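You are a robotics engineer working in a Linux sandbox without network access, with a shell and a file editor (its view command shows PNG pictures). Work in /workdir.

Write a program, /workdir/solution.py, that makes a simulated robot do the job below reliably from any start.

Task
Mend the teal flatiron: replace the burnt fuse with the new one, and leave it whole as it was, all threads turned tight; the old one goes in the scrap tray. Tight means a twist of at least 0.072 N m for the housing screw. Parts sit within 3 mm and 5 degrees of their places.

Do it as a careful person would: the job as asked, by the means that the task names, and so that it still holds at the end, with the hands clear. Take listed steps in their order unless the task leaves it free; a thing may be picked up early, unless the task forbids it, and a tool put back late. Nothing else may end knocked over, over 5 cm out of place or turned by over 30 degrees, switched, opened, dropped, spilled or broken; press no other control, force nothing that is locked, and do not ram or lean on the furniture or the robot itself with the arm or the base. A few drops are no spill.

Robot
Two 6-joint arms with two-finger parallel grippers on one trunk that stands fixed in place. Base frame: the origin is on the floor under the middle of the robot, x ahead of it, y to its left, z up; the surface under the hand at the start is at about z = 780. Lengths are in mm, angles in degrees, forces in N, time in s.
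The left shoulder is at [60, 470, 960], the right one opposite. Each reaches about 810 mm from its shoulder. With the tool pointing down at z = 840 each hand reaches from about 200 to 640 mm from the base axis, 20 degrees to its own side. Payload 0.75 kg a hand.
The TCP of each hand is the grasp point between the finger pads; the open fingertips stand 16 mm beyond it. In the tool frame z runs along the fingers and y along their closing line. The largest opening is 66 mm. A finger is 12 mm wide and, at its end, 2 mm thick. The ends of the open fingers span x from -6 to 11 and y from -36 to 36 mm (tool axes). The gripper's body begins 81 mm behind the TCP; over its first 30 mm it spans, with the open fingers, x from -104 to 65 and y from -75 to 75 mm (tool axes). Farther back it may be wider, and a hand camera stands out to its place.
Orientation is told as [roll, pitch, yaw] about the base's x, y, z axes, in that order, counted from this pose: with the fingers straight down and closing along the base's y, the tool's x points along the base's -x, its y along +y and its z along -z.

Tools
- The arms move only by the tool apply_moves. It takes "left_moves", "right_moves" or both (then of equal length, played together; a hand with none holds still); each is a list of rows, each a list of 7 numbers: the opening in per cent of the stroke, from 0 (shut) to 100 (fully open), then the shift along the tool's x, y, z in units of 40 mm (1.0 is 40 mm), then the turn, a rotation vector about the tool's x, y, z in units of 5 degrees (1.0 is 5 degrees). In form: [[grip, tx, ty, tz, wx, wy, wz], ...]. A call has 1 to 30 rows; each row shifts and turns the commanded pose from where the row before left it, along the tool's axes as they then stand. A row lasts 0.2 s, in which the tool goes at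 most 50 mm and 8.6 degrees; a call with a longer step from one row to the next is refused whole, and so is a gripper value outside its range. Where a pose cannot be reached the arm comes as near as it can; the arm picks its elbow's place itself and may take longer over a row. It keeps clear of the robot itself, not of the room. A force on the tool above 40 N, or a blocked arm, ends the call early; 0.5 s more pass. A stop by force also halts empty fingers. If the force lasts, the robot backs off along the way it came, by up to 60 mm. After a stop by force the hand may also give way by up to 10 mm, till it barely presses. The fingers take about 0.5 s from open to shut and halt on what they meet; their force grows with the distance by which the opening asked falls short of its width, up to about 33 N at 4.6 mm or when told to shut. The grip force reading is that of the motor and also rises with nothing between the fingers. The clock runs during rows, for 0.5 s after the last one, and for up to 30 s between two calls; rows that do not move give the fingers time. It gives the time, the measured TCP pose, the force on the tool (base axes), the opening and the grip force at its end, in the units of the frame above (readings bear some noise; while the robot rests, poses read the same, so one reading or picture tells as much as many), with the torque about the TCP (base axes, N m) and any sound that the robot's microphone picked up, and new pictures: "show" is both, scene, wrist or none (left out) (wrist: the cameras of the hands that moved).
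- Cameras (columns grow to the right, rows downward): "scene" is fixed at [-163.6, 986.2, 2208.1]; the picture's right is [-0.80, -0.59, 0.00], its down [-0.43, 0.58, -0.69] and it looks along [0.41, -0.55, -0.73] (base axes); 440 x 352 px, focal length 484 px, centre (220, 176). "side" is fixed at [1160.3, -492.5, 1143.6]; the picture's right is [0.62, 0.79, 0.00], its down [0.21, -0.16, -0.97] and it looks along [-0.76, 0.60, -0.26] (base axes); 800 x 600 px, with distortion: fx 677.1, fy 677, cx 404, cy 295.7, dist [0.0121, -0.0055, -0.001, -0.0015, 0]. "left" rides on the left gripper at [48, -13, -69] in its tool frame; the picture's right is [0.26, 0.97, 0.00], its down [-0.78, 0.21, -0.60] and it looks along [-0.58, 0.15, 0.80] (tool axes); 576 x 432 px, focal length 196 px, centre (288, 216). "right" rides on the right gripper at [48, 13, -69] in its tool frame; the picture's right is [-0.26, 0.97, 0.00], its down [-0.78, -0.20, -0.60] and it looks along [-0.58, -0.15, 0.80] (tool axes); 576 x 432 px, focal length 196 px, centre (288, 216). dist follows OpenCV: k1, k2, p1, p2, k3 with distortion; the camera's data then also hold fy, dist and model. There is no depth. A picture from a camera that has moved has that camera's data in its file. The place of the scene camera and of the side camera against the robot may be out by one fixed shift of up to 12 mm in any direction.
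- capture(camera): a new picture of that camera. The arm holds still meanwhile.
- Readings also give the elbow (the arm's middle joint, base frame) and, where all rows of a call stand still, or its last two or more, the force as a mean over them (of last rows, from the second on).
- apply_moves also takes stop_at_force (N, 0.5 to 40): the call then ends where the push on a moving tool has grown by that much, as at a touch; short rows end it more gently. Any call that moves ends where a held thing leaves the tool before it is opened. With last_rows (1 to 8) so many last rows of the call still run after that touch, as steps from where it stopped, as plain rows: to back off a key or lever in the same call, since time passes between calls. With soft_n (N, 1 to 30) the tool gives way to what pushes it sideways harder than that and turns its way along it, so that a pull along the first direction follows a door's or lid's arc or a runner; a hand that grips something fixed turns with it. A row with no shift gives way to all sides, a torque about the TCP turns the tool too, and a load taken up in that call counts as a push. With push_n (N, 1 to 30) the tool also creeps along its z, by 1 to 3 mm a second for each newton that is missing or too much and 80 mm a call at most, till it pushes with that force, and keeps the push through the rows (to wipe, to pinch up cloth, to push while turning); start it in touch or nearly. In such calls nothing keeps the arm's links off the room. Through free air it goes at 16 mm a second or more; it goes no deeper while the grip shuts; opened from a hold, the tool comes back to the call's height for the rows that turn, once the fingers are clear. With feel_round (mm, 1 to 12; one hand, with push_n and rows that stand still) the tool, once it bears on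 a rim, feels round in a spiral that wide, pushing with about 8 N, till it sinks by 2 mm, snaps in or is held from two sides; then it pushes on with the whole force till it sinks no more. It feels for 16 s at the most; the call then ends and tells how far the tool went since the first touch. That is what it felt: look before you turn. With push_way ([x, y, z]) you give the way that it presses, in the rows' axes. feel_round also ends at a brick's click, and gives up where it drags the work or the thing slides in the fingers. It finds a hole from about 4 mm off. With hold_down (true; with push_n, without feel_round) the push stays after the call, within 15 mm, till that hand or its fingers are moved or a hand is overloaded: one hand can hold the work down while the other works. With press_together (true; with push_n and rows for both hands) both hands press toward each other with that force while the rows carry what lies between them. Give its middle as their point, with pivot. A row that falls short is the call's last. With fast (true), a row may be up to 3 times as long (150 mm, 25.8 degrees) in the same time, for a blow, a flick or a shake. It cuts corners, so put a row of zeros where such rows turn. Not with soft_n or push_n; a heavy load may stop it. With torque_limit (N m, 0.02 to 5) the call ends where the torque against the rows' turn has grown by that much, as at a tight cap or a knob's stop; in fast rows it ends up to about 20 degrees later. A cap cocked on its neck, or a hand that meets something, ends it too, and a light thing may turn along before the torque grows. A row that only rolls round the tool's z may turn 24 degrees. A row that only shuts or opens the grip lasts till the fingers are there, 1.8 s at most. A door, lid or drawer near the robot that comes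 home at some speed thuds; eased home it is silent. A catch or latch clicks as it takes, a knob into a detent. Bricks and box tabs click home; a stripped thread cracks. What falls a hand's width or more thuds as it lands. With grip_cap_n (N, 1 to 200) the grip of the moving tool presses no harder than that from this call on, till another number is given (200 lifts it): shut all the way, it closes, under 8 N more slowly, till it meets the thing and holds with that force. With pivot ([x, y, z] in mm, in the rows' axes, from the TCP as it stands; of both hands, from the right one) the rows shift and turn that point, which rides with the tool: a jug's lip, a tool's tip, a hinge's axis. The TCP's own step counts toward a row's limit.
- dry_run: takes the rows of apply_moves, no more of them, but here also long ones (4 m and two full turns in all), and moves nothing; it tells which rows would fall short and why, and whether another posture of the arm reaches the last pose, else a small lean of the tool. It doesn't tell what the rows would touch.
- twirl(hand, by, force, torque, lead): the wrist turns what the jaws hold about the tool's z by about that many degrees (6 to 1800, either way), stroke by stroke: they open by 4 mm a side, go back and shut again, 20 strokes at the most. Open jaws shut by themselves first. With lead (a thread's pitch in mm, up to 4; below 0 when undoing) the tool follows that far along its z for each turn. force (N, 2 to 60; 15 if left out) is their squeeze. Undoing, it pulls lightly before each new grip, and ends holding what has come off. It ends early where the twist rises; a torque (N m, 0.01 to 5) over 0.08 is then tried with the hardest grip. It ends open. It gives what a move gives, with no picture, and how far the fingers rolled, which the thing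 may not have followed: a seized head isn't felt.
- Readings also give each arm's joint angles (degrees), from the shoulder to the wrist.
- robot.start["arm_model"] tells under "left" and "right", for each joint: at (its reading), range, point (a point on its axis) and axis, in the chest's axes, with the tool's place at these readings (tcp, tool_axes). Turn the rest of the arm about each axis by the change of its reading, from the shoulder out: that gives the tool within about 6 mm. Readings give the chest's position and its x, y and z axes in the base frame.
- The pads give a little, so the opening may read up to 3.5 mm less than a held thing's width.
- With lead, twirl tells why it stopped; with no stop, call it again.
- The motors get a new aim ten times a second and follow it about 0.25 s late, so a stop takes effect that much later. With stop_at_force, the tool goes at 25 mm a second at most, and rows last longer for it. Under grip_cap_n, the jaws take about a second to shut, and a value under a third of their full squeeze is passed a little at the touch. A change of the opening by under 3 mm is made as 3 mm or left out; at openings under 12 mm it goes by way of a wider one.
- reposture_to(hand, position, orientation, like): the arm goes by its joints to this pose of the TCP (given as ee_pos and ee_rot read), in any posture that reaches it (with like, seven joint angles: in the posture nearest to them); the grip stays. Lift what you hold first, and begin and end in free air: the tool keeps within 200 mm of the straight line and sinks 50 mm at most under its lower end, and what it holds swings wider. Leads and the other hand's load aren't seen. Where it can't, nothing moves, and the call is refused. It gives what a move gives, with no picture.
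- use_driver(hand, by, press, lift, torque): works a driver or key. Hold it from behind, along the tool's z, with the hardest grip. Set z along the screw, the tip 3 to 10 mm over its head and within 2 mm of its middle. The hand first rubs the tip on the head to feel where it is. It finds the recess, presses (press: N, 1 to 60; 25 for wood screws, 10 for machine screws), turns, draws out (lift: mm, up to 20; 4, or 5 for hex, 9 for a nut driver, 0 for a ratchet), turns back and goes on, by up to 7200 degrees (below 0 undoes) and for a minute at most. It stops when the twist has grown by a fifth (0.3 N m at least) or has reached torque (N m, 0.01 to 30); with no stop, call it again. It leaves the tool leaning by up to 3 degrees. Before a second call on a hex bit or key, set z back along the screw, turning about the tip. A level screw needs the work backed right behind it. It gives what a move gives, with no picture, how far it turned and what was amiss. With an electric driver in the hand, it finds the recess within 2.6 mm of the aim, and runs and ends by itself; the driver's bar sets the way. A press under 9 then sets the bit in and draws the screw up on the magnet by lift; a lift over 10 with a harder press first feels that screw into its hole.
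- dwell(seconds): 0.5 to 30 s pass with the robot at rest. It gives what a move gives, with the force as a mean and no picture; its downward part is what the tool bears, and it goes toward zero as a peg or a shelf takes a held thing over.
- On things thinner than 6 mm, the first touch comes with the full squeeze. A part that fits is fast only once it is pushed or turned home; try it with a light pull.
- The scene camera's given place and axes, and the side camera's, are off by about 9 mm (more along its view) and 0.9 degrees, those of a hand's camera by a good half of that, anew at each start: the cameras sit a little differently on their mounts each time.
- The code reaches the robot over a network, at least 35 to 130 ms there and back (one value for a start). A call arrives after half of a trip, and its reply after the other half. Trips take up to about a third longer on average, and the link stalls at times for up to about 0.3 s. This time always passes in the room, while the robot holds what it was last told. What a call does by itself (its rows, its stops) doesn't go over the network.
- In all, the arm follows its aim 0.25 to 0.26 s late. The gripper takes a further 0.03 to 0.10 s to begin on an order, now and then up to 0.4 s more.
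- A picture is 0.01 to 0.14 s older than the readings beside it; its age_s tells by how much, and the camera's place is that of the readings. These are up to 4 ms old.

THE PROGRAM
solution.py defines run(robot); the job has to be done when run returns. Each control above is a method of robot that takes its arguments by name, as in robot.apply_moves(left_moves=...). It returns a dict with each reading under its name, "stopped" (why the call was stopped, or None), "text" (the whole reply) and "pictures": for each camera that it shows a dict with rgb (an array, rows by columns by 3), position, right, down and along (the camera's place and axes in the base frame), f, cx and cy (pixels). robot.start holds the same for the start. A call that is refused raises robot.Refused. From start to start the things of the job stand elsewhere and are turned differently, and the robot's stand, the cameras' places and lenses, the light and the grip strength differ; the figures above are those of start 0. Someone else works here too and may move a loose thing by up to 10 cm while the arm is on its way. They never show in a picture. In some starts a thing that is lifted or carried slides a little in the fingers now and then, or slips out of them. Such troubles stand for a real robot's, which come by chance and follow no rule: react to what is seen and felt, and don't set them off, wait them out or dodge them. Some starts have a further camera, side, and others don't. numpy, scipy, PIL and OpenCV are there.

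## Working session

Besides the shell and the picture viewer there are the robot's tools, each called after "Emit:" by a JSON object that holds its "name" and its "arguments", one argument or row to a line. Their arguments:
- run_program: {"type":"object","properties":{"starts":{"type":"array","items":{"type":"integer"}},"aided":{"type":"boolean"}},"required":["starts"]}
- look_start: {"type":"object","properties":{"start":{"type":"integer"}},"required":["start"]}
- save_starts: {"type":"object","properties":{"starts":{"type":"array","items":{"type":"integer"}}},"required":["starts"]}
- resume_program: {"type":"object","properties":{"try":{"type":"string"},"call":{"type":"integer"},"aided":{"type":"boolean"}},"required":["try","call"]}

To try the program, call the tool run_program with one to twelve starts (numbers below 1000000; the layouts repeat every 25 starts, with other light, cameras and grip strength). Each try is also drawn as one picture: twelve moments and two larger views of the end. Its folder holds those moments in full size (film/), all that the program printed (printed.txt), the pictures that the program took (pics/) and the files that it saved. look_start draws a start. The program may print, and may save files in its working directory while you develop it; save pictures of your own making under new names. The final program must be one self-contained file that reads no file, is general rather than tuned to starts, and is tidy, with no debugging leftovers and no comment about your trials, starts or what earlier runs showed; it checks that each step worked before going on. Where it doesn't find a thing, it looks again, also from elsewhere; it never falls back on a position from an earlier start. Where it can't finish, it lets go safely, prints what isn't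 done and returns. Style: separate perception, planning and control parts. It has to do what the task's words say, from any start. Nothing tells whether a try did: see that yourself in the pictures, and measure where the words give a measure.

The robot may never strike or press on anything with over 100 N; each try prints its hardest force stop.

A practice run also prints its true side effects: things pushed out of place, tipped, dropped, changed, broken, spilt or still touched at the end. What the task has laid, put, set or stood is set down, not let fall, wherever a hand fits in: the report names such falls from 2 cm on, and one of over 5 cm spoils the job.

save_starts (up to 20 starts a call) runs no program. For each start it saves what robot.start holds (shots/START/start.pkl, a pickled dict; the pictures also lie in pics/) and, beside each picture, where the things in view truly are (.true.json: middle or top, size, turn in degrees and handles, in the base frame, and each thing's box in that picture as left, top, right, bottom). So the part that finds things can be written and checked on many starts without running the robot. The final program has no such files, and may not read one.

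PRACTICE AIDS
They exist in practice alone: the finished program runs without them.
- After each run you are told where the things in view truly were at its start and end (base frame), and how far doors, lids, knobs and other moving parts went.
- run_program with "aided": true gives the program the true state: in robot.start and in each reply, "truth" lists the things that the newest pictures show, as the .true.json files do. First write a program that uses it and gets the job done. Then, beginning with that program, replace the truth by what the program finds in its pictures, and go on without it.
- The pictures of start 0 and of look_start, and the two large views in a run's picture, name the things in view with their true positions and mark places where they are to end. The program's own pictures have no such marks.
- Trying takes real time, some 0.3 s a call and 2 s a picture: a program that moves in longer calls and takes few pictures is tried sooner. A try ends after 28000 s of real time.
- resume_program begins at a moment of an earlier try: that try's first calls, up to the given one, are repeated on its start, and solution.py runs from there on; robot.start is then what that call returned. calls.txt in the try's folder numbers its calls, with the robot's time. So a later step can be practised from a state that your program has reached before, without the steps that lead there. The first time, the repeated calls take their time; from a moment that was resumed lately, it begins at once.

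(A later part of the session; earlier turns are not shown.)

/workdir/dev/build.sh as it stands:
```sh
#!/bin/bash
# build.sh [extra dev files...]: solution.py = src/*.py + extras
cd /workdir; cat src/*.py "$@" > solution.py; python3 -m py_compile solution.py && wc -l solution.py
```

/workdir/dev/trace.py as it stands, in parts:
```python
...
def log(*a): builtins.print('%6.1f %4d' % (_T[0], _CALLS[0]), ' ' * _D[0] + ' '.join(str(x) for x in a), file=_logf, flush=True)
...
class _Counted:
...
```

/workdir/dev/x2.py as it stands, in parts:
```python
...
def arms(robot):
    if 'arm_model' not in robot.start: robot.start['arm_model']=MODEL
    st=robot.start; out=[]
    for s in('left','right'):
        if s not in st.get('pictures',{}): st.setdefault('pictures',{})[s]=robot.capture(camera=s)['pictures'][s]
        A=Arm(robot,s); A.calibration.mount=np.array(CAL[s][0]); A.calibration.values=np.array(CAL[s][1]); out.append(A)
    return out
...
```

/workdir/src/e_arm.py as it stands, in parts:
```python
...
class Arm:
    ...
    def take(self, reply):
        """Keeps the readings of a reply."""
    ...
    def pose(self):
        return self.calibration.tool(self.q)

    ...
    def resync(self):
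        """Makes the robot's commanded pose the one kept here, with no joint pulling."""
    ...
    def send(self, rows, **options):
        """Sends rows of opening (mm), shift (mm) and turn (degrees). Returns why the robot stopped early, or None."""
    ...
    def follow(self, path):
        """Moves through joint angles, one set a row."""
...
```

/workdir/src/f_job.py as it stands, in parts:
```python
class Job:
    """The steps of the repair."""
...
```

```bash
cd /workdir; grep -v -e '<strokes' runs/059_start142/log.txt | cut -c1-170
```

```text
   8.1    2 TEXT right joints allow a turn about the tool's z of: [60.0, -290.0]
   8.8    3 TEXT right joints allow a turn about the tool's z of: [60.0, -290.0]
   9.6    4 resync right lead was [-0.06 -1.16  0.61  0.2  -0.61  0.  ] moved [ 0.39 -0.01 -1.69 -0.06  0.19 -0.06] 
  11.5    6 TEXT right joints allow a turn about the tool's z of: [10.0, -330.0]
  11.5    6 roll 45/2      dq [-0.01 -0.    0.51 -0.   -0.18 44.72] dp [ 0.41  0.   -3.21] F [1.7 1.1 0. ] dt 1.1
  12.7    7 TEXT right joints allow a turn about the tool's z of: [60.0, -290.0]
  12.7    7 roll -45/2     dq [-0.   -0.01  0.43 -0.22  0.01  0.31] dp [ 0.3  -0.66 -3.13] F [-2.3 -0.7 -2.4] dt 1.2
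  13.8    8 TEXT right joints allow a turn about the tool's z of: [10.0, -330.0]
  13.8    8 roll 45/2      dq [-0.   -0.07 -0.33 -0.06  0.45 44.92] dp [-1.12 -0.73  1.97] F [ 0.9 -0.1  0.8] dt 1.1
  15.0    9 roll -45/2     dq [-0.01 -0.01  0.71  0.   -0.38  0.21] dp [ 0.73  0.22 -4.  ] F [5.2 2.3 3.5] dt 1.2
  16.2   10 roll 45/2      dq [-0.01 -0.06  0.33  0.01  0.1  44.64] dp [-0.49 -0.31 -1.88] F [-1.1 -0.9 -1.8] dt 1.2
  17.3   11 roll -45/2     dq [ 0.04 -0.1   0.12 -0.39  0.21  0.54] dp [-0.35 -1.13 -0.59] F [-1.9 -1.1 -1.1] dt 1.1
  18.1   12 resync right lead was [-0.03 -1.41 -0.63  0.37 -0.13 -0.57] moved [ 0.33  0.2  -1.6  -0.12  0.05  0.08] 
  19.4   13 roll 45/3      dq [-0.06 -0.01  0.01  0.3   0.03 44.71] dp [-0.32  0.24  0.18] F [4.6 2.3 3.2] dt 1.3
  20.8   14 roll -45/3     dq [-0.05 -0.02 -0.18 -0.19  0.11  0.36] dp [ 0.36 -1.06  1.12] F [4.4 2.2 2.8] dt 1.4
  22.1   15 roll 45/3      dq [-0.05 -0.03  0.41  0.09 -0.08 44.53] dp [ 0.14 -0.25 -2.39] F [5.3 2.7 3.7] dt 1.3
  23.5   16 roll -45/3     dq [-0.05 -0.09  0.21 -0.24 -0.02  0.42] dp [ 0.42 -1.2  -0.67] F [-2.2 -0.7 -3. ] dt 1.4
  25.0   17 roll 45/3      dq [-0.05 -0.1   0.22 -0.1  -0.09 44.77] dp [ 0.25 -0.78 -0.39] F [2.8 1.8 0.5] dt 1.5
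  26.3   18 roll -45/3     dq [-0.06 -0.1  -0.17 -0.1  -0.    0.14] dp [ 0.25 -0.95  2.15] F [1.9 1.6 1.3] dt 1.3
  29.0   20 roll 45/6      dq [ 0.   -0.03  0.09 -0.39 -0.08 44.87] dp [ 0.8  -0.97 -0.51] F [-3.6 -1.8 -3.6] dt 1.9
  31.0   21 roll -45/6     dq [-0.    0.    0.12 -0.11 -0.07  0.37] dp [ 0.41 -0.27 -0.79] F [1.7 0.8 0.9] dt 2.0
  33.0   22 roll 45/6      dq [ 0.01 -0.02 -0.01 -0.17 -0.1  44.77] dp [ 0.4  -0.28  0.4 ] F [4.  2.  4.1] dt 2.0
  34.9   23 roll -45/6     dq [ 0.05 -0.08  0.43 -0.03 -0.27  0.26] dp [ 0.04  0.4  -1.57] F [ 1.1 -0.5 -1.5] dt 1.9
  37.0   24 roll 45/6      dq [-0.03 -0.05  0.54  0.07 -0.3  44.59] dp [ 0.47  0.06 -2.53] F [3.7 2.  2.8] dt 2.1
  39.0   25 roll -45/6     dq [-0.03 -0.07  0.02 -0.31  0.02  0.19] dp [ 0.5  -1.26  0.29] F [3.2 2.2 3.3] dt 2.0
  42.9   27 roll 45/12     dq [-0.03  0.    0.32 -0.07 -0.09 44.74] dp [ 0.44 -0.36 -2.17] F [5.4 3.  3.1] dt 3.1
  46.1   28 roll -45/12    dq [-0.02 -0.08 -0.25 -0.42  0.22  0.61] dp [ 0.18 -1.65  1.68] F [2.7 2.5 3.7] dt 3.2
  49.2   29 roll 45/12     dq [-0.01 -0.09  0.04 -0.37 -0.1  44.74] dp [ 0.69 -1.15  0.59] F [-1.1  0.  -1.4] dt 3.1
  52.4   30 roll -45/12    dq [-0.09 -0.11 -0.28 -0.11  0.19  0.03] dp [-0.05 -1.42  2.56] F [0.8 0.9 1.1] dt 3.2
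  55.6   31 roll 45/12     dq [-0.07 -0.16 -0.15 -0.29  0.22 44.65] dp [-0.08 -1.86  1.94] F [-4.1 -1.9 -3.1] dt 3.2
  58.7   32 roll -45/12    dq [-0.04 -0.14 -0.3  -0.33  0.08  0.15] dp [ 0.2  -1.47  3.07] F [3.3 1.6 3.5] dt 3.1
  60.6   34 fast 45        dq [-0.01 -0.03  0.22 -0.17 -0.   44.91] dp [ 0.24 -0.61 -1.39] F [-2.5 -0.5 -2.8] dt 1.1
  61.8   35 fast -45       dq [ 0.   -0.03  0.17 -0.01 -0.06  0.22] dp [ 0.03 -0.01 -0.76] F [-0.3  0.  -0.7] dt 1.2
  63.0   36 fast 45        dq [-0.01 -0.04  0.23 -0.16 -0.09 44.83] dp [ 0.37 -0.5  -1.08] F [-0.6 -0.4 -0.9] dt 1.2
  64.2   37 fast -45       dq [-0.03 -0.05  0.24 -0.27 -0.18  0.3 ] dp [ 0.88 -0.86 -0.97] F [ 0.8 -0.2  0.4] dt 1.2
  65.4   38 fast 45        dq [-0.02 -0.09  0.21 -0.08 -0.06 44.58] dp [ 0.04 -0.48 -0.45] F [ 1.2 -0.3  1.3] dt 1.2
  66.5   39 fast -45       dq [-0.03 -0.08  0.2  -0.25 -0.08  0.3 ] dp [ 0.51 -0.99 -0.55] F [2.6 1.3 1.3] dt 1.1
  68.6   41 repost 45      dq [ 0.   -0.02  0.04 -0.03 -0.16 44.5 ] dp [0.31 0.05 0.34] F [3.1 3.5 2.5] dt 1.3
  70.0   42 repost -45     dq [-0.01 -0.05 -0.13 -0.2   0.02  0.5 ] dp [ 0.22 -0.72  1.24] F [4.6 3.  3.2] dt 1.4
  71.3   43 repost 45      dq [-0.   -0.08 -0.25 -0.2   0.32 44.99] dp [-0.59 -1.03  1.71] F [-3. -2. -3.] dt 1.3
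  72.7   44 repost -45     dq [-0.01 -0.08 -0.25 -0.11  0.22  0.78] dp [-0.5  -0.73  2.01] F [0.7 0.5 0.8] dt 1.4
  74.0   45 repost 45      dq [ 0.   -0.1  -0.02 -0.02 -0.05 44.8 ] dp [-0.21 -0.19  1.24] F [1.9 1.3 0.8] dt 1.3
  75.3   46 repost -45     dq [-0.01 -0.12 -0.04  0.02  0.14  0.41] dp [-0.75 -0.4   1.2 ] F [0.  1.8 0.6] dt 1.3
  83.7   48 strokes        dq [-0.   -0.05  0.23 -0.16 -0.07 -0.11] dp [ 0.24 -0.49 -1.02] F [6.3 2.2 3.9] dt 7.6
  91.4   49 strokes        dq [ 0.01 -0.21 -0.27 -0.26  0.35  0.01] dp [-1.06 -1.36  3.01] F [-3.7 -0.9 -2.1] dt 7.7
  99.1   50 strokes        dq [ 0.02 -0.19 -0.01  0.04 -0.02 -0.38] dp [-0.82 -0.12  2.09] F [1.4 1.7 2.5] dt 7.7
 106.8   51 strokes        dq [-0.01 -0.21  0.11 -0.23 -0.16 -0.07] dp [ 0.08 -0.97  1.66] F [4.2 2.6 3.6] dt 7.7
 114.0   52 strokes        dq [ 0.   -0.27 -0.75 -0.2   0.45 -0.01] dp [-1.57 -1.46  6.83] F [2.6 1.2 3.3] dt 7.2
 121.7   53 strokes        dq [ 0.02 -0.29  0.23 -0.24  0.12 -0.21] dp [-1.06 -1.15  0.84] F [2.3 0.8 1.5] dt 7.7
 122.5   54 resync right lead was [-0.02 -1.25 -0.7   0.09 -0.07  0.39] moved [ 0.57  0.26 -2.1  -0.04  0.15 -0.07] 
 124.5   55 grips          dq [-0.01 -0.03 -0.25 -0.02  0.29 -0.03] dp [-0.67 -0.43  1.43] F [1.56 0.82 0.3 ] dt 2.0
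 126.6   56 grips          dq [-0.01 -0.04 -0.23 -0.02  0.3  -0.03] dp [-0.72 -0.49  1.36] F [3.74 2.05 2.68] dt 2.1
 128.4   57 grips          dq [-0.01 -0.1  -0.11 -0.02  0.21 -0.04] dp [-0.75 -0.5   1.26] F [3.64 1.78 2.84] dt 1.8
 130.6   58 grips          dq [-0.01 -0.13 -0.13  0.    0.18 -0.01] dp [-0.82 -0.5   1.78] F [-0.63 -0.41 -0.98] dt 2.2
 132.7   59 grips          dq [ 0.01 -0.15 -0.14  0.    0.19  0.  ] dp [-1.02 -0.42  2.14] F [2.02 1.07 1.5 ] dt 2.1
 134.9   60 grips          dq [-0.   -0.16 -0.04 -0.02  0.21 -0.04] dp [-1.01 -0.59  1.35] F [ 0.03  0.24 -0.79] dt 2.2
 135.7   61 resync right lead was [-0.01 -1.41 -0.57 -0.   -0.08 -0.01] moved [ 0.38  0.15 -1.99 -0.06  0.18 -0.06] 
 140.2   62 slow stroke    dq [ 0.02 -0.07  0.33 -0.21 -0.17 -0.33] dp [ 0.33 -0.38 -1.37] F [5.4 2.4 3.3] dt 4.5
 144.5   63 slow stroke    dq [ 0.03 -0.14 -0.26 -0.36  0.32 -0.01] dp [-0.7  -1.29  2.24] F [-1.9 -1.3 -2.9] dt 4.3
 148.9   64 slow stroke    dq [ 0.01 -0.14 -0.39 -0.1   0.05 -0.33] dp [-0.45 -0.44  4.  ] F [2.3 1.9 1.1] dt 4.4
 153.3   65 slow stroke    dq [-0.01 -0.21 -0.74 -0.12  0.57 -0.21] dp [-1.68 -1.32  5.96] F [-2.  -1.3 -1.4] dt 4.4
 157.6   66 slow stroke    dq [-0.02 -0.19 -0.07 -0.08  0.24 -0.39] dp [-0.99 -0.96  1.8 ] F [4.1 2.4 2.6] dt 4.3
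 162.1   67 slow stroke    dq [-0.04 -0.21  0.3  -0.02  0.23 -0.61] dp [-1.12 -1.07 -0.53] F [-2.8 -0.3 -3.6] dt 4.5
```

```bash
cd /workdir; cat > dev/e46.py <<'E'

def run(robot):
    _J[0]=Job(_Counted(robot)); A=_J[0].arms[1]; A.resync(); np.set_printoptions(precision=2)
    goal=np.array([30.,24,41,16,71,114]); q0=A.q.copy()
    A.opening=13.5; A.follow(list(np.linspace(q0,goal,30))); A.resync()
    def test(name,f,n=12):
        A.resync(); Q=[];F=[];P=[]; t=_T[0]
        try:
            for k in range(n): f(k); Q.append(A.q.copy()); F.append(A.force[0]); P.append(A.pose[2,3])
        except robot.Refused as e: log(name,'refused',e); return
        Q=np.array(Q); log(name.ljust(16),'dt %.1f'%((_T[0]-t)/n),'sd',Q.std(0)[:5],'Fsd %.1f'%np.std(F),'z',(np.array(P)-P[0]).round(1))
    row=lambda g,r=0:[g,0,0,0,0,0,r]
    S=lambda k:45*(-1)**k
    test('roll2',lambda k:A.send([row(13.5,S(k)/2)]*2+[row(13.5)]))
    test('fast2',lambda k:A.send([row(13.5,S(k)/2)]*2+[row(13.5)],fast=True))
    test('fast1',lambda k:A.send([row(13.5,S(k))]+[row(13.5)],fast=True))
    test('still',lambda k:A.send([row(13.5)]*3))
    test('dwell',lambda k:A.take(A.robot.dwell(seconds=1)))
    st=lambda n:([row(13.5)]+[row(13.5,-45/n)]*n+[row(13.5),row(5.5)]+[row(5.5,45/n)]*n+[row(5.5)])
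    test('fast strokes',lambda k:A.send(st(2)*3,fast=True))
    test('strokes',lambda k:A.send(st(2)*3))
    test('torque strokes',lambda k:A.send(st(2)*3,torque_limit=3))
    def tw(k):
        A.take(A.robot.twirl(hand='right',by=S(k),force=10))
    test('twirl',tw)
E
bash dev/build.sh dev/trace.py dev/e46.py
```

```text
2304 solution.py
```

Emit:
{"name": "run_program", "arguments": {
  "starts": [142],
  "aided": true
}}

```text
start 142: the program ran to its end; ended at 357 s after 110 calls; force stops 0; side effects: none; picture: runs/060_start142/film.png
truly, at the start (base frame, mm): black skirt middle [455.0, 133.0, 818.0], turned 90.0 degrees; teal housing middle [454.0, 132.0, 874.0], turned 90.0 degrees; new fuse middle [441.0, -44.0, 799.0], turned -170.0 degrees; housing screw middle [455.0, 214.0, 850.0], turned 90.0 degrees; red steam needle middle [455.0, 187.0, 841.0], turned 90.0 degrees; white heel rest middle [455.0, 16.0, 856.0], turned 90.0 degrees; scrap top [538.0, -161.0, 798.0], turned -31.0 degrees; cross screwdriver middle [400.0, -150.0, 808.0], turned -90.0 degrees; grey soleplate middle [455.0, 118.0, 822.0], turned 90.0 degrees; iron job board middle [515.0, 120.0, 791.0], turned -90.0 degrees; scrap tray middle [538.0, -161.0, 805.0], turned -31.0 degrees
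truly, at the end (base frame, mm): black skirt middle [455.0, 133.0, 818.0], turned 90.0 degrees; teal housing middle [454.0, 132.0, 874.0], turned 90.0 degrees; new fuse middle [441.0, -44.0, 799.0], turned -170.0 degrees; housing screw middle [455.0, 214.0, 850.0], turned 90.0 degrees; red steam needle middle [455.0, 187.0, 841.0], turned 90.0 degrees; white heel rest middle [455.0, 16.0, 856.0], turned 90.0 degrees; scrap top [538.0, -161.0, 798.0], turned -31.0 degrees; grey soleplate middle [455.0, 118.0, 822.0], turned 90.0 degrees; iron job board middle [515.0, 120.0, 791.0], turned -90.0 degrees; cross screwdriver middle [400.0, -150.0, 808.0], turned -90.0 degrees; scrap tray middle [538.0, -161.0, 805.0], turned -31.0 degrees
```

```bash
cd /workdir; grep -v -e '<strokes' -e 'joints allow' runs/060_start142/log.txt | cut -c1-200
```

```text
  10.3    5 resync right lead was [-0.   -1.59  0.08 -0.   -0.58 -0.09] moved [ 0.79  0.38 -2.97  0.    0.18 -0.11] 
  24.3   17 roll2            dt 1.2 sd [0.01 0.06 0.33 0.11 0.19] Fsd 2.6 z [ 0.   2.9  4.  -0.7 -0.   4.9  5.4  5.6  2.8  4.3  2.6  6.1]
  39.5   30 fast2            dt 1.2 sd [0.01 0.05 0.45 0.08 0.31] Fsd 2.9 z [ 0.  -2.8 -1.4 -1.8 -4.8 -6.2 -0.6  2.3  1.9  2.9  2.4  0.6]
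  40.2   32 fast1 refused row 1 steps farther than a row can; nothing moved
  54.9   45 still            dt 1.2 sd [0.01 0.04 0.06 0.03 0.02] Fsd 0.7 z [ 0.  -0.1 -0.1 -0.1 -0.1 -0.1  0.   0.   0.1  0.1  0.2  0.3]
  74.5   58 dwell            dt 1.6 sd [0.01 0.05 0.07 0.   0.03] Fsd 0.8 z [ 0.  -0.1 -0.2 -0.1 -0.1 -0.   0.1  0.1  0.2  0.3  0.4  0.2]
 151.2   71 fast strokes     dt 6.3 sd [0.04 0.1  0.27 0.14 0.13] Fsd 2.7 z [ 0.   3.3  1.5  4.6  1.1 -0.3  3.3  1.8  5.8  4.4  1.2  5.6]
 240.7   84 strokes          dt 7.4 sd [0.03 0.1  0.34 0.11 0.22] Fsd 2.7 z [ 0.  -5.5  3.9  1.  -0.5  0.1  2.9  3.   2.6  4.1  1.4  3.5]
 331.3   97 torque strokes   dt 7.5 sd [0.05 0.11 0.45 0.14 0.29] Fsd 2.8 z [ 0.   3.2 -0.5  1.1 -1.8  3.8  5.  -1.9  6.1  4.4  6.4  1.4]
 334.1   99 TEXT fingers rolled: 0.0
 334.1   99 TEXT strokes: 0
 334.1   99 TEXT stopped: the jaws are shut, and hold nothing
 334.1   99 !! [] the jaws are shut, and hold nothing F [3.6  2.07 2.96]
 336.2  100 TEXT fingers rolled: 0.0
 336.2  100 TEXT strokes: 0
 336.2  100 TEXT stopped: the jaws are shut, and hold nothing
 336.2  100 !! [] the jaws are shut, and hold nothing F [3.07 1.99 2.68]
 338.2  101 TEXT fingers rolled: 0.0
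 338.2  101 TEXT strokes: 0
 338.2  101 TEXT stopped: the jaws are shut, and hold nothing
 338.2  101 !! [] the jaws are shut, and hold nothing F [2.91 1.77 2.19]
 340.3  102 TEXT fingers rolled: 0.0
 340.3  102 TEXT strokes: 0
 340.3  102 TEXT stopped: the jaws are shut, and hold nothing
 340.3  102 !! [] the jaws are shut, and hold nothing F [2.53 1.39 2.06]
 342.3  103 TEXT fingers rolled: 0.0
 342.3  103 TEXT strokes: 0
 342.3  103 TEXT stopped: the jaws are shut, and hold nothing
 342.3  103 !! [] the jaws are shut, and hold nothing F [2.2  1.31 1.5 ]
 344.4  104 !! [] the jaws are shut, and hold nothing F [1.77 1.31 1.37]
 346.5  105 !! [] the jaws are shut, and hold nothing F [1.71 0.9  1.08]
 348.5  106 !! [] the jaws are shut, and hold nothing F [1.71 0.91 1.15]
 350.6  107 !! [] the jaws are shut, and hold nothing F [1.53 1.   0.82]
 352.6  108 !! [] the jaws are shut, and hold nothing F [1.3 0.9 0.7]
 354.7  109 !! [] the jaws are shut, and hold nothing F [1.29 0.65 0.63]
 356.8  110 !! [] the jaws are shut, and hold nothing F [0.63 0.58 0.13]
 356.8  110 twirl            dt 2.1 sd [0.03 0.07 0.07 0.03 0.05] Fsd 0.8 z [ 0.  -0.1 -0.1 -0.1  0.1  0.2  0.2  0.4  0.4  0.6  0.9  1.1]
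```

```bash
cd /workdir
cat > dev/sl2.sh <<'E'
#!/bin/bash
# sl2.sh run t0 t1 [width]
awk -v a=$2 -v b=$3 '$1>=a && $1<=b' /workdir/runs/$1/log.txt | grep -v -e '<settle' -e '<sink' -e '<travel' -e '<grip' -e TEXT -e 'sight iron' -e resync -e '<locate' -e '<back_off'| sed -e 's/needle[^|]*|//; s/  */ /g; s/ sd .*//; s/; the commanded pose is now the measured one//; s/soleplate/sp/; s/ t0\b//g; s/\.0\b//g; s/<strokes/S/; s/,13.50//; s/stopped in //; s/(.* hand): //; s/ tz [-0-9.]*//' | cut -c1-${4:-150}
E
chmod +x dev/sl2.sh; dev/sl2.sh 058_start133 2150 2620
```

```text
2150.6 1218 S [3,36.80,5.50] [504.3 26.7 865.3] F[-0.9 -0.5 0.6] gap 8 
2158.8 1219 S [3,36.80,5.50] [504.2 25.9 866.2] F[3.9 1.4 5.3] gap 8 
2167.1 1220 S [3,36.80,5.50] [504.2 26.1 864.7] F[4.6 3.2 5.1] gap 8 
2175.8 1221 S [3,36.80,5.50] [504.7 26.7 866.2] F[1.5 1.5 3.4] gap 8 
2176.5 1223 VIEW 135 right screw [506, 25, 854] y139| screw [506, 214, 850] y153| needle [506, 187, 843] y-31
2176.5 1223 head [-1.3 -1. ] in tool [-1.9 -0. 12.8]
2177.6 1224 <ready [503.9 25.6 864.7] e[ 0.2 0.9 0.4 -0.1 0. 0.4] F[0.3 1.8 3.3] gap 13.9 
2185.1 1226 S [3,36.80,5.50] [503.6 25.7 865.9] F[-4.1 -3.6 0.7] gap 8 
2193.7 1227 S [3,36.80,5.50] [504. 25.6 864.3] F[-3.6 -1.4 0.1] gap 8 
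2201.6 1228 S [3,36.80,5.50] [503.9 25.9 864.7] F[0.9 1.7 0.2] gap 8 
2209.6 1229 S [3,36.80,5.50] [503.9 25.5 864.9] F[-2.8 -1.2 0.2] gap 8 
2217.8 1230 S [3,36.80,5.50] [505.2 27.3 869.7] F[0.9 1.5 0.5] gap 5.2 
2219 1232 VIEW 136 right screw [507, 25, 853] y94| sp [507, 118, 822] y90
2219 1232 head [-1. -1.] in tool [-4.1 1.5 15.6]
2225.8 1239 <ready [504.9 23.4 864.4] e[ 1. -0.1 -0. 0.1 -0. -0.2] F[ 1.8 -1.8 9.1] gap 13 
2234.3 1241 S [3,36.80,5.50] [503.6 24.2 864.3] F[1.1 2.7 1.7] gap 8 
2241.7 1242 S [3,36.80,5.50] [503.5 23.6 866.8] F[-4.5 -3.1 0.3] gap 7.6 
2250 1243 S [3,36.80,5.50] [503.5 23.8 866.8] F[-5.1 -4.1 0.1] gap 7.6 
2258.4 1244 S [3,36.80,5.50] [505.3 23.4 868.8] F[-3.5 -3.3 -1. ] gap 5.2 
2260.2 1246 VIEW 137 right screw [505, 25, 852] y-173| screw [506, 214, 850] y152| heel rest [655, -226, 837] y91| sp [506, 119, 822] y90
2260.2 1246 head [-0.4 -0.7] in tool [-1.9 -1.8 17.5]
2275.4 1262 <ready [502. 22.9 864.6] e[-0.3 -0.9 0.2 -0.7 0.3 0. ] F[-7. -6.1 4. ] gap 13 
2283.8 1264 S [3,36.80,5.50] [501.4 23.7 865.3] F[-3. -4. 2.4] gap 7.8 
2291.3 1265 S [3,36.80,5.50] [501.4 22.5 865.9] F[-6.1 -4.1 -0.6] gap 7.6 
2295.5 1266 !! [] row 7 the held thing left the tool F [-0.3 0.2 2.3]
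2295.5 1266 S [3,36.80,5.50] [502.9 22.6 867.8] F[-0.3 0.2 2.3] gap 5 
2296.4 1268 VIEW 138 right screw [507, 26, 852] y34| screw [506, 215, 850] y153| sp [507, 119, 822] y90
2296.4 1268 head [-1. -0.4] in tool [ 2.4 1. 15. ]
2316 1288 <ready [503.2 25.5 864.6] e[-0.2 0.8 0.6 -0. 0.1 0.3] F[0.2 0.9 4.3] gap 14.1 
2323.2 1290 S [3,36.80,5.50] [503.8 25.1 865. ] F[-3.4 -0.9 0.2] gap 8 
2331.2 1291 S [3,36.80,5.50] [503.4 27.8 868.6] F[-1.1 -0.5 2.8] gap 5.7 
2332.1 1293 VIEW 139 right screw [507, 26, 851] y-117
2332.1 1293 head [-1.3 -0.7] in tool [-4.1 3.4 16.1]
2338.8 1300 <ready [504.2 25.3 864.6] e[ 0.5 0.5 0.4 0.4 0.2 -0.2] F[-2.2 -2.6 7. ] gap 13.4 
2346.5 1302 !! [] row 24 the held thing left the tool F [-1.3 0.3 0.6]
2346.5 1302 S [3,36.80,5.50] [505.2 25.4 868.5] F[-1.3 0.3 0.6] gap 6.1 
2347.4 1304 VIEW 140 right screw [507, 26, 851] y139| screw [505, 215, 850] y153| sp [507, 120, 822] y91
2347.4 1304 head [-0.4 -0.4] in tool [-1.9 0.5 17.3]
2356 1313 <ready [505.4 25.6 864.8] e[ 0.9 0.9 0.2 0.1 -0.5 -0. ] F[-2. -2. 3.9] gap 12.8 
2362.1 1315 !! [] row 14 the held thing left the tool F [4.7 4. 1.4]
2362.1 1315 S [3,36.80,5.50] [502.4 28.2 868. ] F[4.7 4. 1.4] gap 5.9 
2363.5 1317 VIEW 141 right screw [507, 26, 851] y121| screw [506, 215, 850] y153| sp [507, 120, 822] y90
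2363.5 1317 head [-1. -0.7] in tool [-4.3 2.4 16.3]
2369.8 1323 <ready [504.2 25.8 864.7] e[ 0.3 0.9 0.5 -0. -0.2 -0.1] F[-3.5 -2.4 3.5] gap 13.7 
2377.7 1325 S [3,36.80,5.50] [505.5 26.2 868.1] F[-0.9 -0.3 0.1] gap 6.1 
2378.7 1327 VIEW 142 right screw [507, 27, 851] y65| screw [506, 216, 850] y153
2378.7 1327 head [-0.7 -0.4] in tool [-1.8 -0.6 16.4]
2381 1329 ** Mishap the fingers do not get the rear screw
2381 1329 == turn the rear screw tight wall 4138
2381 1329 >stand_over rear
2381 1329 <stance stance(right rear lean 29 to 168 sw 18.4) 
2384 1332 VIEW 143 right 
2386.4 1335 VIEW 144 right 
2386.4 1335 head [-1. -0.4] in tool [-4.3 0.1 23.6]
2386.4 1335 >turn_screw stance(right rear lean 29 to 168 sw 18.4) -0.30
2412.3 1362 <ready [504.5 26.3 864.7] e[ 0.6 0.6 0.3 0.1 0.2 -0. ] F[0.7 1.7 7.6] gap 15.5 
2418.3 1364 !! [] row 16 the held thing left the tool F [-3.8 -3.7 0.2]
2418.3 1364 S [3,36.80,5.50] [504.3 27.3 868.6] F[-3.8 -3.7 0.2] gap 5.2 
2419.7 1366 VIEW 145 right screw [507, 27, 851] y30| sp [507, 121, 822] y90
2419.7 1366 head [-0.4 -1. ] in tool [-3.1 1.9 16.7]
2428.3 1375 <ready [505.9 26.3 864.3] e[ 1.1 0.8 -0.3 0.2 -0.5 0.2] F[4.1 3.4 8. ] gap 13 
2433.6 1377 !! [] row 15 the held thing left the tool F [-0.7 1.1 1.5]
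2433.6 1377 S [3,36.80,5.50] [501.3 29.8 866.7] F[-0.7 1.1 1.5] gap 6.1 
2434.4 1379 VIEW 146 right screw [507, 29, 851] y-13| screw [506, 218, 850] y153| sp [507, 123, 822] y90
2434.4 1379 head [-1.6 -0.4] in tool [-2.9 5.9 15. ]
2445.4 1390 <ready [503.8 28.7 864.7] e[0.3 0.5 0.7 0.3 0.3 0.1] F[-1.6 -1.3 4. ] gap 13.9 
2453.1 1392 S [3,36.80,5.50] [503.6 29.1 868.4] F[2.2 2.7 0.1] gap 4.4 
2454.1 1394 VIEW 147 right screw [507, 29, 851] y-51
2454.1 1394 head [-0.7 -1. ] in tool [-1.6 1.7 17.1]
2461.5 1402 <ready [504.7 28. 864.7] e[-0. -0.1 0.3 -0.3 0.4 -0.1] F[1.7 1. 4.2] gap 13.4 
2469.8 1404 S [3,36.80,5.50] [505.1 28.1 865.6] F[-0.8 -1.2 0.4] gap 4.8 
2470.8 1406 VIEW 148 right screw [503, 31, 851] y-74| screw [506, 220, 850] y152| sp [505, 124, 822] y89
2470.8 1406 head [-0.7 -0.7] in tool [-0.7 -5.4 16.3]
2473.1 1408 ** Mishap the fingers do not get the rear screw
2473.1 1408 == turn the rear screw tight wall 4339
2473.1 1408 >stand_over rear
2473.1 1408 <stance stance(right rear lean 29 to 168 sw 18.4) 
2476.3 1411 VIEW 149 right 
2478.7 1414 VIEW 150 right 
2478.7 1414 head [-0.7 -0.4] in tool [-3.8 0.5 23.9]
2478.7 1414 >turn_screw stance(right rear lean 29 to 168 sw 18.4) -0.30
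2483.8 1419 <ready [500.5 30.1 864.9] e[ 0.8 0.5 0.9 -0.2 0.1 -0.2] F[ 0.7 -0.1 6.2] gap 15.8 
2491.7 1421 !! [] row 22 the held thing left the tool F [4.6 4.1 1.1]
2491.7 1421 S [3,36.80,5.50] [500. 30.8 866.4] F[4.6 4.1 1.1] gap 5.5 
2493.5 1423 VIEW 151 right screw [507, 31, 851] y-110| screw [506, 220, 850] y153| sp [506, 125, 822] y90
2493.5 1423 head [-1.3 -0.4] in tool [-3. 3.1 17.6]
2500.7 1430 <ready [504.9 30. 864.8] e[ 1.6 0.4 0.8 0.1 0.2 -0.3] F[0.4 1. 4.5] gap 13.4 
2508.9 1432 S [3,36.80,5.50] [506.3 29.1 866.2] F[1.3 0.9 0.1] gap 5.2 
2509.9 1434 VIEW 152 right screw [507, 32, 850] y176| screw [505, 220, 850] y154| sp [507, 125, 822] y91
2509.9 1434 head [-0.4 -0.1] in tool [ 0.1 -1.1 16.4]
2511 1435 <ready [505.5 29.6 864.4] e[ 0.8 -0.5 -0.1 0.3 -0.4 -0.3] F[1.9 1.3 6.8] gap 13 
2519.3 1437 S [3,36.80,5.50] [505.8 30.2 868.9] F[1.8 1.8 0.4] gap 4.8 
2520.1 1439 VIEW 153 right screw [508, 32, 850] y139| screw [505, 221, 850] y154| needle [506, 194, 843] y-28
2520.1 1439 head [-0.1 -0.4] in tool [-1.7 -0.7 17.7]
2527.8 1447 <ready [505.5 30.4 864.7] e[ 0.2 0.1 -0. -0.5 0.3 0. ] F[-9.1 -8.3 6.4] gap 13.7 
2535.4 1449 !! [] row 24 the held thing left the tool F [0.1 1.3 0.5]
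2535.4 1449 S [3,36.80,5.50] [504.8 31.2 867.6] F[0.1 1.3 0.5] gap 5.2 
2536.1 1451 VIEW 154 right screw [508, 32, 850] y130
2536.1 1451 head [-0.7 -1. ] in tool [-0.6 0.9 15.3]
2538.4 1453 ** Mishap the fingers do not get the rear screw
2538.4 1453 == turn the rear screw tight wall 4457
2538.4 1453 >stand_over rear
2538.4 1453 <stance stance(right rear lean 29 to 158 sw 18.4) 
2541.1 1456 VIEW 155 right 
2543.7 1459 VIEW 156 right 
2543.7 1459 head [-0.7 -0.4] in tool [-7.7 -0.5 27.8]
2543.7 1459 >turn_screw stance(right rear lean 29 to 158 sw 18.4) -0.30
2549.7 1465 <ready [502.9 30.4 864.8] e[-0.6 -0.8 0.4 -0.3 0.8 0.1] F[-7.1 -7.1 5.9] gap 14.9 
2556 1467 !! [] row 15 the held thing left the tool F [4.5 4.5 1.8]
2556 1467 S [3,36.80,5.50] [502.6 32. 867. ] F[4.5 4.5 1.8] gap 5.9 
2557.8 1469 VIEW 157 right screw [508, 32, 850] y129| needle [505, 194, 843] y-28
2557.8 1469 head [-1.3 -0.7] in tool [-1.5 3.8 16.4]
2565.4 1477 <ready [503.1 31. 864.8] e[-0.3 -0.1 0.9 0. 0.5 0.2] F[-7.3 -7.3 4.5] gap 13.9 
2574.4 1479 !! [] row 24 the held thing left the tool F [-0.5 -0.5 0.3]
2574.4 1479 S [3,36.80,5.50] [504.6 29.6 867. ] F[-0.5 -0.5 0.3] gap 4.4 
2575.3 1481 VIEW 158 right screw [508, 32, 850] y126
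2575.3 1481 head [-0.4 -0.1] in tool [-0.5 -0.5 17.4]
2582.2 1488 <ready [504.9 31.3 864.6] e[ 0.8 0.7 -0. 0.3 -0.6 0.1] F[2.7 1.8 6. ] gap 13.4 
2590.5 1490 !! [] row 22 the held thing left the tool F [0.7 0.8 0.4]
2590.5 1490 S [3,36.80,5.50] [501.4 34.6 866.8] F[0.7 0.8 0.4] gap 5.9 
2591.5 1492 VIEW 159 right screw [508, 32, 850] y123| needle [505, 193, 843] y-28
2591.5 1492 head [-1.3 -0.7] in tool [-3.9 2.9 13.1]
2596.8 1497 <ready [503.7 29.8 864.9] e[ 0.5 -0.7 0.8 -0.1 0.3 -0.1] F[-1.6 -0.9 4. ] gap 13.9 
2602.7 1499 !! [] row 15 the held thing left the tool F [-0.5 -0.4 0.8]
2602.7 1499 S [3,36.80,5.50] [503.3 29.6 867.4] F[-0.5 -0.4 0.8] gap 6.1 
2603.7 1501 VIEW 160 right screw [507, 32, 850] y122| screw [505, 221, 850] y153| sp [506, 125, 822] y90
2603.7 1501 head [-0.7 -1. ] in tool [-0.4 -1. 17.3]
2606 1503 ** Mishap the fingers do not get the rear screw
2606 1503 == turn the rear screw tight wall 4574
2606 1503 >stand_over rear
2606 1503 <stance stance(right rear lean 29 to 158 sw 18.4) 
2608.8 1506 VIEW 161 right 
2611.3 1509 VIEW 162 right 
2611.3 1509 head [-0.7 -0.7] in tool [-5.3 0.1 24.2]
2611.3 1509 >turn_screw stance(right rear lean 29 to 158 sw 18.4) -0.30
```

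```bash
cd /workdir; awk '/== put the housing/{f=1} f' runs/058_start147/log.txt | grep -v TEXT | sed -e 's/  */ /g; s/ sd .*//; s/\.0\b//g; s/ tz [-0-9.]*//' | cut -c1-190 | head -100
```

```text
1821.2 898 == put the housing on wall 3015
1821.2 898 >bring housing [[505.9 178.4 785.1] y89.6 t0.2] [[ 0.1 0.1 54. ]]
1821.2 898 <carry [move(grip(left lean 0 w 29.5 hd -0) -> [505.9 178.4 785.1] y89.6 t0.2),True] 
1821.2 898 >pick housing grip(left lean 0 w 29.5 hd -0)
1821.2 898 >close_on housing grip(left lean 0 w 29.5 hd -0)
1828 900 <travel left [627.7 507.4 924.9] e[ 1. 0.9 -0.4 0.2 -0. 0.1] F[-6.3 -1.1 -2.1] gap 44.9 
1828 901 VIEW 107 left 
1828 901 sight housing q0.85 n204 d [ 0.4 0. 0.7 -0. -0. -0. ]
1828 901 <locate housing [606.8 506.6 832. ] [606.8 506.6 757.3] y179.5 t0 
1830.3 904 VIEW 108 left 
1830.3 904 sight housing q0.84 n190 d [-0.5 0.1 0.6 0.1 -0.2 -0. ]
1830.3 904 <settle [627.2 507. 900. ] e[ 0.7 0.5 1.7 -0. 0.1 -0.1] F[ 7.7 -0.3 0.8] gap 44.9 
1834.3 908 <sink [-2.90,False] [625.7 506.2 877.4] e[-0.9 -0.2 -2.9 -0.1 0.3 0.1] F[ 2.2 -0.3 1.7] gap 44.9 
1838.2 912 <settle [627.2 506.6 880.5] e[ 0.7 0.2 0.2 -0.1 -0.3 -0.1] F[-0.2 0. 1.3] gap 44.9 
1839.6 913 <grip [0,3] [627.6 506.3 879.1] F[-6.7 -0.4 0.7] gap 27.9 
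1840.6 914 resync left lead was [-0.2 -0.6 0. 0. -0.3 -0.2] moved [ 0. -0.2 1.6 -0. 0. -0. ] 
1842.4 915 <back_off [626.4 506. 923.6] F[-8.1 -0.5 -3.9] gap 27.9 
1842.4 915 <pick [626.4 506. 923.6] F[-8.1 -0.5 -3.9] gap 27.9 
1848.2 917 <travel left [506.2 158.4 961.3] e[ 0. 0.1 -6.8 0.4 0.5 -0.2] F[ 0.7 -0.3 -2.4] gap 27.9 
1848.2 917 >insert housing [41,[54.10,0,16]] [0. 0. 0.] y-0 t0 [0. 0. 0.]
1848.2 918 VIEW 109 left housing [505, 183, 928] y90 t1| screw [506, 265, 905] y6 t1| needle [506, 239, 895] y99 t1
1848.2 918 sight housing q0.84 n167 d [ 0. 0.2 1.9 0.3 -0.2 0.2]
1848.2 918 <weigh_up [ 0. -0. -1.7 0.2 0.3 -0.2] F[ 0.7 -0.3 -2.4] 
1848.2 918 sight iron q0.00 n0 d [0. 0. 0. 0. 0. 0.]
1854.6 924 <settle [506.3 157.7 950.6] e[-0.3 -0.2 0.2 0.1 0. -0.2] F[ 4.6 -3.7 -2. ] gap 27.9 focus e[-0.1 0.1 0.3 0.1 0. -0.2] 
1855.7 925 <thread [505.5 158.4 942.4] e[-0.6 0.2 -5. 0.6 0.8 -0.2] F[ 0.2 -1.1 -0.7] gap 27.9 focus e[-1.7 1.4 -4.2 0.6 0.8 -0.2] 
1856.7 926 <sink [-1.90,False] [506.8 157.9 934.5] e[ 0.8 -0.3 -1.9 1. 1. 0.2] F[-5.4 3.8 -3.3] gap 27.9 
1856.7 927 VIEW 110 left housing [505, 183, 901] y90 t1| screw [506, 264, 879] y6 t1| needle [506, 238, 869] y99 t1
1856.7 927 sight housing q0.84 n167 d [-0. -0. -0. -0. -0. 0.]
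1856.7 927 <weigh_up [-0. -0. 0. 0. -0. -0.] F[-5.4 3.8 -3.3] 
1856.7 927 <needle_hangs True 
1856.7 927 >insert housing [7.70,[-13.45,0,50]] [0. 0. 0.] y-0 t0 [0. 0. 0.]
1856.7 928 VIEW 111 left 
1856.7 928 sight housing q0.83 n164 d [-0. -0.1 0. 0. -0. -0. ]
1856.7 928 <weigh_up [ 0.1 -0. -0. 0. 0. 0. ] F[-5.4 3.8 -3.3] 
1856.7 928 sight iron q0.00 n0 d [0. 0. 0. 0. 0. 0.]
1861.6 932 <settle [506.6 158.2 917.3] e[ 0. 0.3 0.1 -0. 0.1 -0. ] F[ 0. 0.5 -3.9] gap 27.9 focus e[-0.1 0.2 0.1 -0. 0.1 -0. ] 
1862.6 933 <thread [506.2 158.5 908.4] e[ 0.2 0.2 -5.7 0.5 0.9 -0. ] F[-2.4 2.1 -0.9] gap 27.9 focus e[-1. 0.8 -5.6 0.5 0.9 -0. ] 
1863.6 934 <sink [1.52,True] [506.9 157.9 907.9] e[ 0.8 -0.5 1.5 0.4 0.7 0.2] F[-2.5 1.6 8.9] gap 27.9 
1863.6 934 >release
1865.8 936 <grip [46,3] [507. 158. 907.9] F[ 0.6 -0.5 0.4] gap 45.9 
1868.1 938 <back_off [507.9 158. 951.9] F[ 0.2 0.5 -1.6] gap 45.9 
1870.7 940 <travel left [507.6 157.9 954.7] e[ 0.7 -0. 1.7 -0. -0.2 -0.1] F[-0.6 1.2 -1.7] gap 45.9 
1870.7 941 VIEW 112 left screw [501, 267, 856] y17 t49| needle [505, 238, 843] y99 t0
1870.7 941 sight iron q0.93 n209 d [-1.2 0.5 0.2 -0.2 0.2 0.3]
1870.7 941 <locate iron [504.8 171.2 853.1] [504.5 178.7 786.4] y89.8 t0.3 
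1870.7 941 == turn the nose screw tight wall 3086
1870.7 941 >stand_over nose
1870.7 941 <stance stance(left nose lean 16 to 0 sw 22.5) 
1878.3 943 <travel left [504.6 263.1 942.4] e[-0.5 -0.4 -2. 0.2 0.3 -0.1] F[-1.7 0. -0.9] gap 27.9 
1878.3 944 VIEW 113 left 
1878.3 944 sight iron q0.84 n158 d [ 0.2 1.8 0.1 -0.1 0.1 -0.7]
1878.3 944 <locate iron [505. 173. 852.9] [505. 180.6 786.2] y89.1 t0.1 
1881.5 947 VIEW 114 left 
1881.5 947 sight iron q0.93 n89 d [-0.4 -2.2 0.4 -0.2 0. 0.5]
1881.5 947 head [-4.6 4.4] in tool [-5.8 5.8 23.5]
1881.5 947 >stand_up stance(left nose lean 16 to 0 sw 22.5) [-4.6 4.4 0. ]
1884.6 950 <sink [0.52,False] [506.2 269.4 867.2] e[ 1. 0.1 0.5 0.2 -0.1 0.3] F[-0.9 0.8 0.4] gap 27.9 
1886.6 952 <settle [504.9 268.8 866.7] e[-0.3 -0.5 0. 0.1 0.1 -0.3] F[-2. 0.5 -0.4] gap 27.9 
1888 953 <grip [6.50,3] [504.9 268.8 866.5] F[-0.3 0.7 1.7] gap 8.4 
1892.4 957 <settle [505.5 264.7 867.8] e[ 0.3 -0.2 0.1 0.2 -0.1 -0.1] F[-1.2 2.2 1.6] gap 8.4 
1893.8 958 <grip [28.00,3] [503.8 261.5 867.7] F[-2. 1.1 0.5] gap 28.4 
1895.2 960 VIEW 115 left screw [505, 267, 857] y10 t41
1895.2 960 sight iron q0.96 n88 d [ 0.7 -0.6 0. -0. -0. -0.2]
1895.2 960 head [0.2 6.8] in tool [-8.9 -0.7 23.9]
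1895.2 960 >stand_up stance(left nose lean 16 to 0 sw 22.5) [0.2 6.8 0. ]
1899.7 964 <sink [0.69,False] [506.9 271.2 867.3] e[0.7 0.1 0.7 0. 0.1 0. ] F[-1.5 0. -0.4] gap 28.4 
1900.8 965 <settle [506.6 271.2 866.8] e[0.3 0.1 0.2 0.3 0.1 0. ] F[-1.4 0.3 2. ] gap 28.4 
1902.3 966 <grip [6.50,3] [506.2 271. 866.2] F[0.5 0.4 2.2] gap 8 
1908.1 971 <settle [505.8 262.9 868.5] e[-0.4 -1.4 0.9 0.1 -0.1 -0.3] F[-2.2 4.2 2.4] gap 8 
1909.4 972 <grip [28.00,3] [503.7 259.6 866.7] F[-3.9 2. 0.5] gap 28 
1910.8 974 VIEW 116 left screw [508, 266, 856] y-5 t64| needle [506, 237, 843] y98 t0| soleplate [506, 168, 822] y90 t0
1910.8 974 sight iron q0.96 n90 d [ 0.6 -1.1 0.3 -0.1 0. -0.1]
1910.8 974 head [4.7 6.5] in tool [-9.4 -5.8 23.1]
1910.8 974 >stand_up stance(left nose lean 16 to 0 sw 22.5) [4.7 6.5 0. ]
1915.1 978 <sink [0.62,False] [507.8 270.3 867.4] e[0.7 0.5 0.6 0.2 0. 0.1] F[-0.8 0.4 1.3] gap 28 
1918.1 981 <settle [507.2 270. 866. ] e[ 0.1 0.2 -0.7 0.3 0.3 -0.2] F[ 1.6 -0.9 -1.5] gap 28 
1919.5 982 <grip [6.50,3] [507.7 271.2 866.9] F[ 2.6 -0.7 -0.3] gap 8.5 
1925.3 987 <settle [507.3 263.4 868.9] e[ 0.3 0.2 1.1 0. -0. -0. ] F[-0.6 0.5 1.7] gap 8.4 
1926.7 988 <grip [28.00,3] [507.2 263.4 868.6] F[0. 0.2 1.2] gap 28.4 
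1928.1 990 VIEW 117 left screw [504, 259, 857] y2 t79| needle [505, 237, 843] y98 t0| soleplate [505, 168, 822] y90 t0
1928.1 990 sight iron q0.96 n91 d [-0.4 -0.1 0.2 -0. 0. 0.3]
1928.1 990 head [-0.1 -0.1] in tool [-3. 0.5 26. ]
1928.1 990 >turn_screw stance(left nose lean 16 to 0 sw 22.5) -0.30
1933.3 995 <settle [505.8 261. 882.2] e[-0.3 -0.1 -0.2 -0. 0.1 0. ] F[ 3.7 -1.7 -1.3] gap 15.4 
1940.2 1002 <sink [0.49,True] [507.3 260.9 865.3] e[ 1.3 -0.2 0.5 0.1 0.3 -0. ] F[0.2 1.1 5.1] gap 15.2 
1940.2 1002 <ready [507.3 260.9 865.3] e[ 1.3 -0.2 0.5 0.1 0.3 -0. ] F[0.2 1.1 5.1] gap 15.2 
1946.2 1004 !! [] stopped in row 14 (left hand): the held thing left the tool; the commanded pose is now the measured one F [1.3 0.2 1.3]
1946.2 1004 <strokes [3,45.00,13.50,5.50] [507.8 259.9 867.3] F[1.3 0.2 1.3] gap 6.1 
1947 1005 <grip [13.50,1] [507.8 260. 867.2] F[ 1. -0.6 0.6] gap 13.1 
1947 1006 VIEW 118 left screw [505, 261, 857] y18 t78
1947 1006 sight iron q0.81 n115 d [ 0.9 0.1 0.7 0.3 0.2 -0.5]
1947 1006 head [-1. 2.] in tool [-3.2 0.3 11. ]
1950 1008 <settle [506.6 263.8 870.2] e[-0.1 0.6 0.3 0.1 0.1 0. ] F[ 1.5 -0.8 -1.8] gap 13.1 
1952.9 1011 <sink [-0.41,True] [507.7 263.4 865.4] e[ 1. 0.2 -0.4 0.1 -0. -0.1] F[-2. 3.3 5. ] gap 13.3 
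1952.9 1011 <ready [507.7 263.4 865.4] e[ 1. 0.2 -0.4 0.1 -0. -0.1] F[-2. 3.3 5. ] gap 13.3 
1960.7 1013 <strokes [3,45.00,13.50,5.50] [509.1 263.7 868.1] F[ 1. -0.3 3.1] gap 6.4 
1961.7 1014 <grip [13.50,1] [509. 263.6 868.1] F[ 1.2 -0.5 1.2] gap 13.4 
1961.7 1015 VIEW 119 left screw [501, 262, 857] y-96 t80
1961.7 1015 sight iron q0.95 n72 d [ 0.5 -1.5 0. -0.1 -0. 0.3]
```

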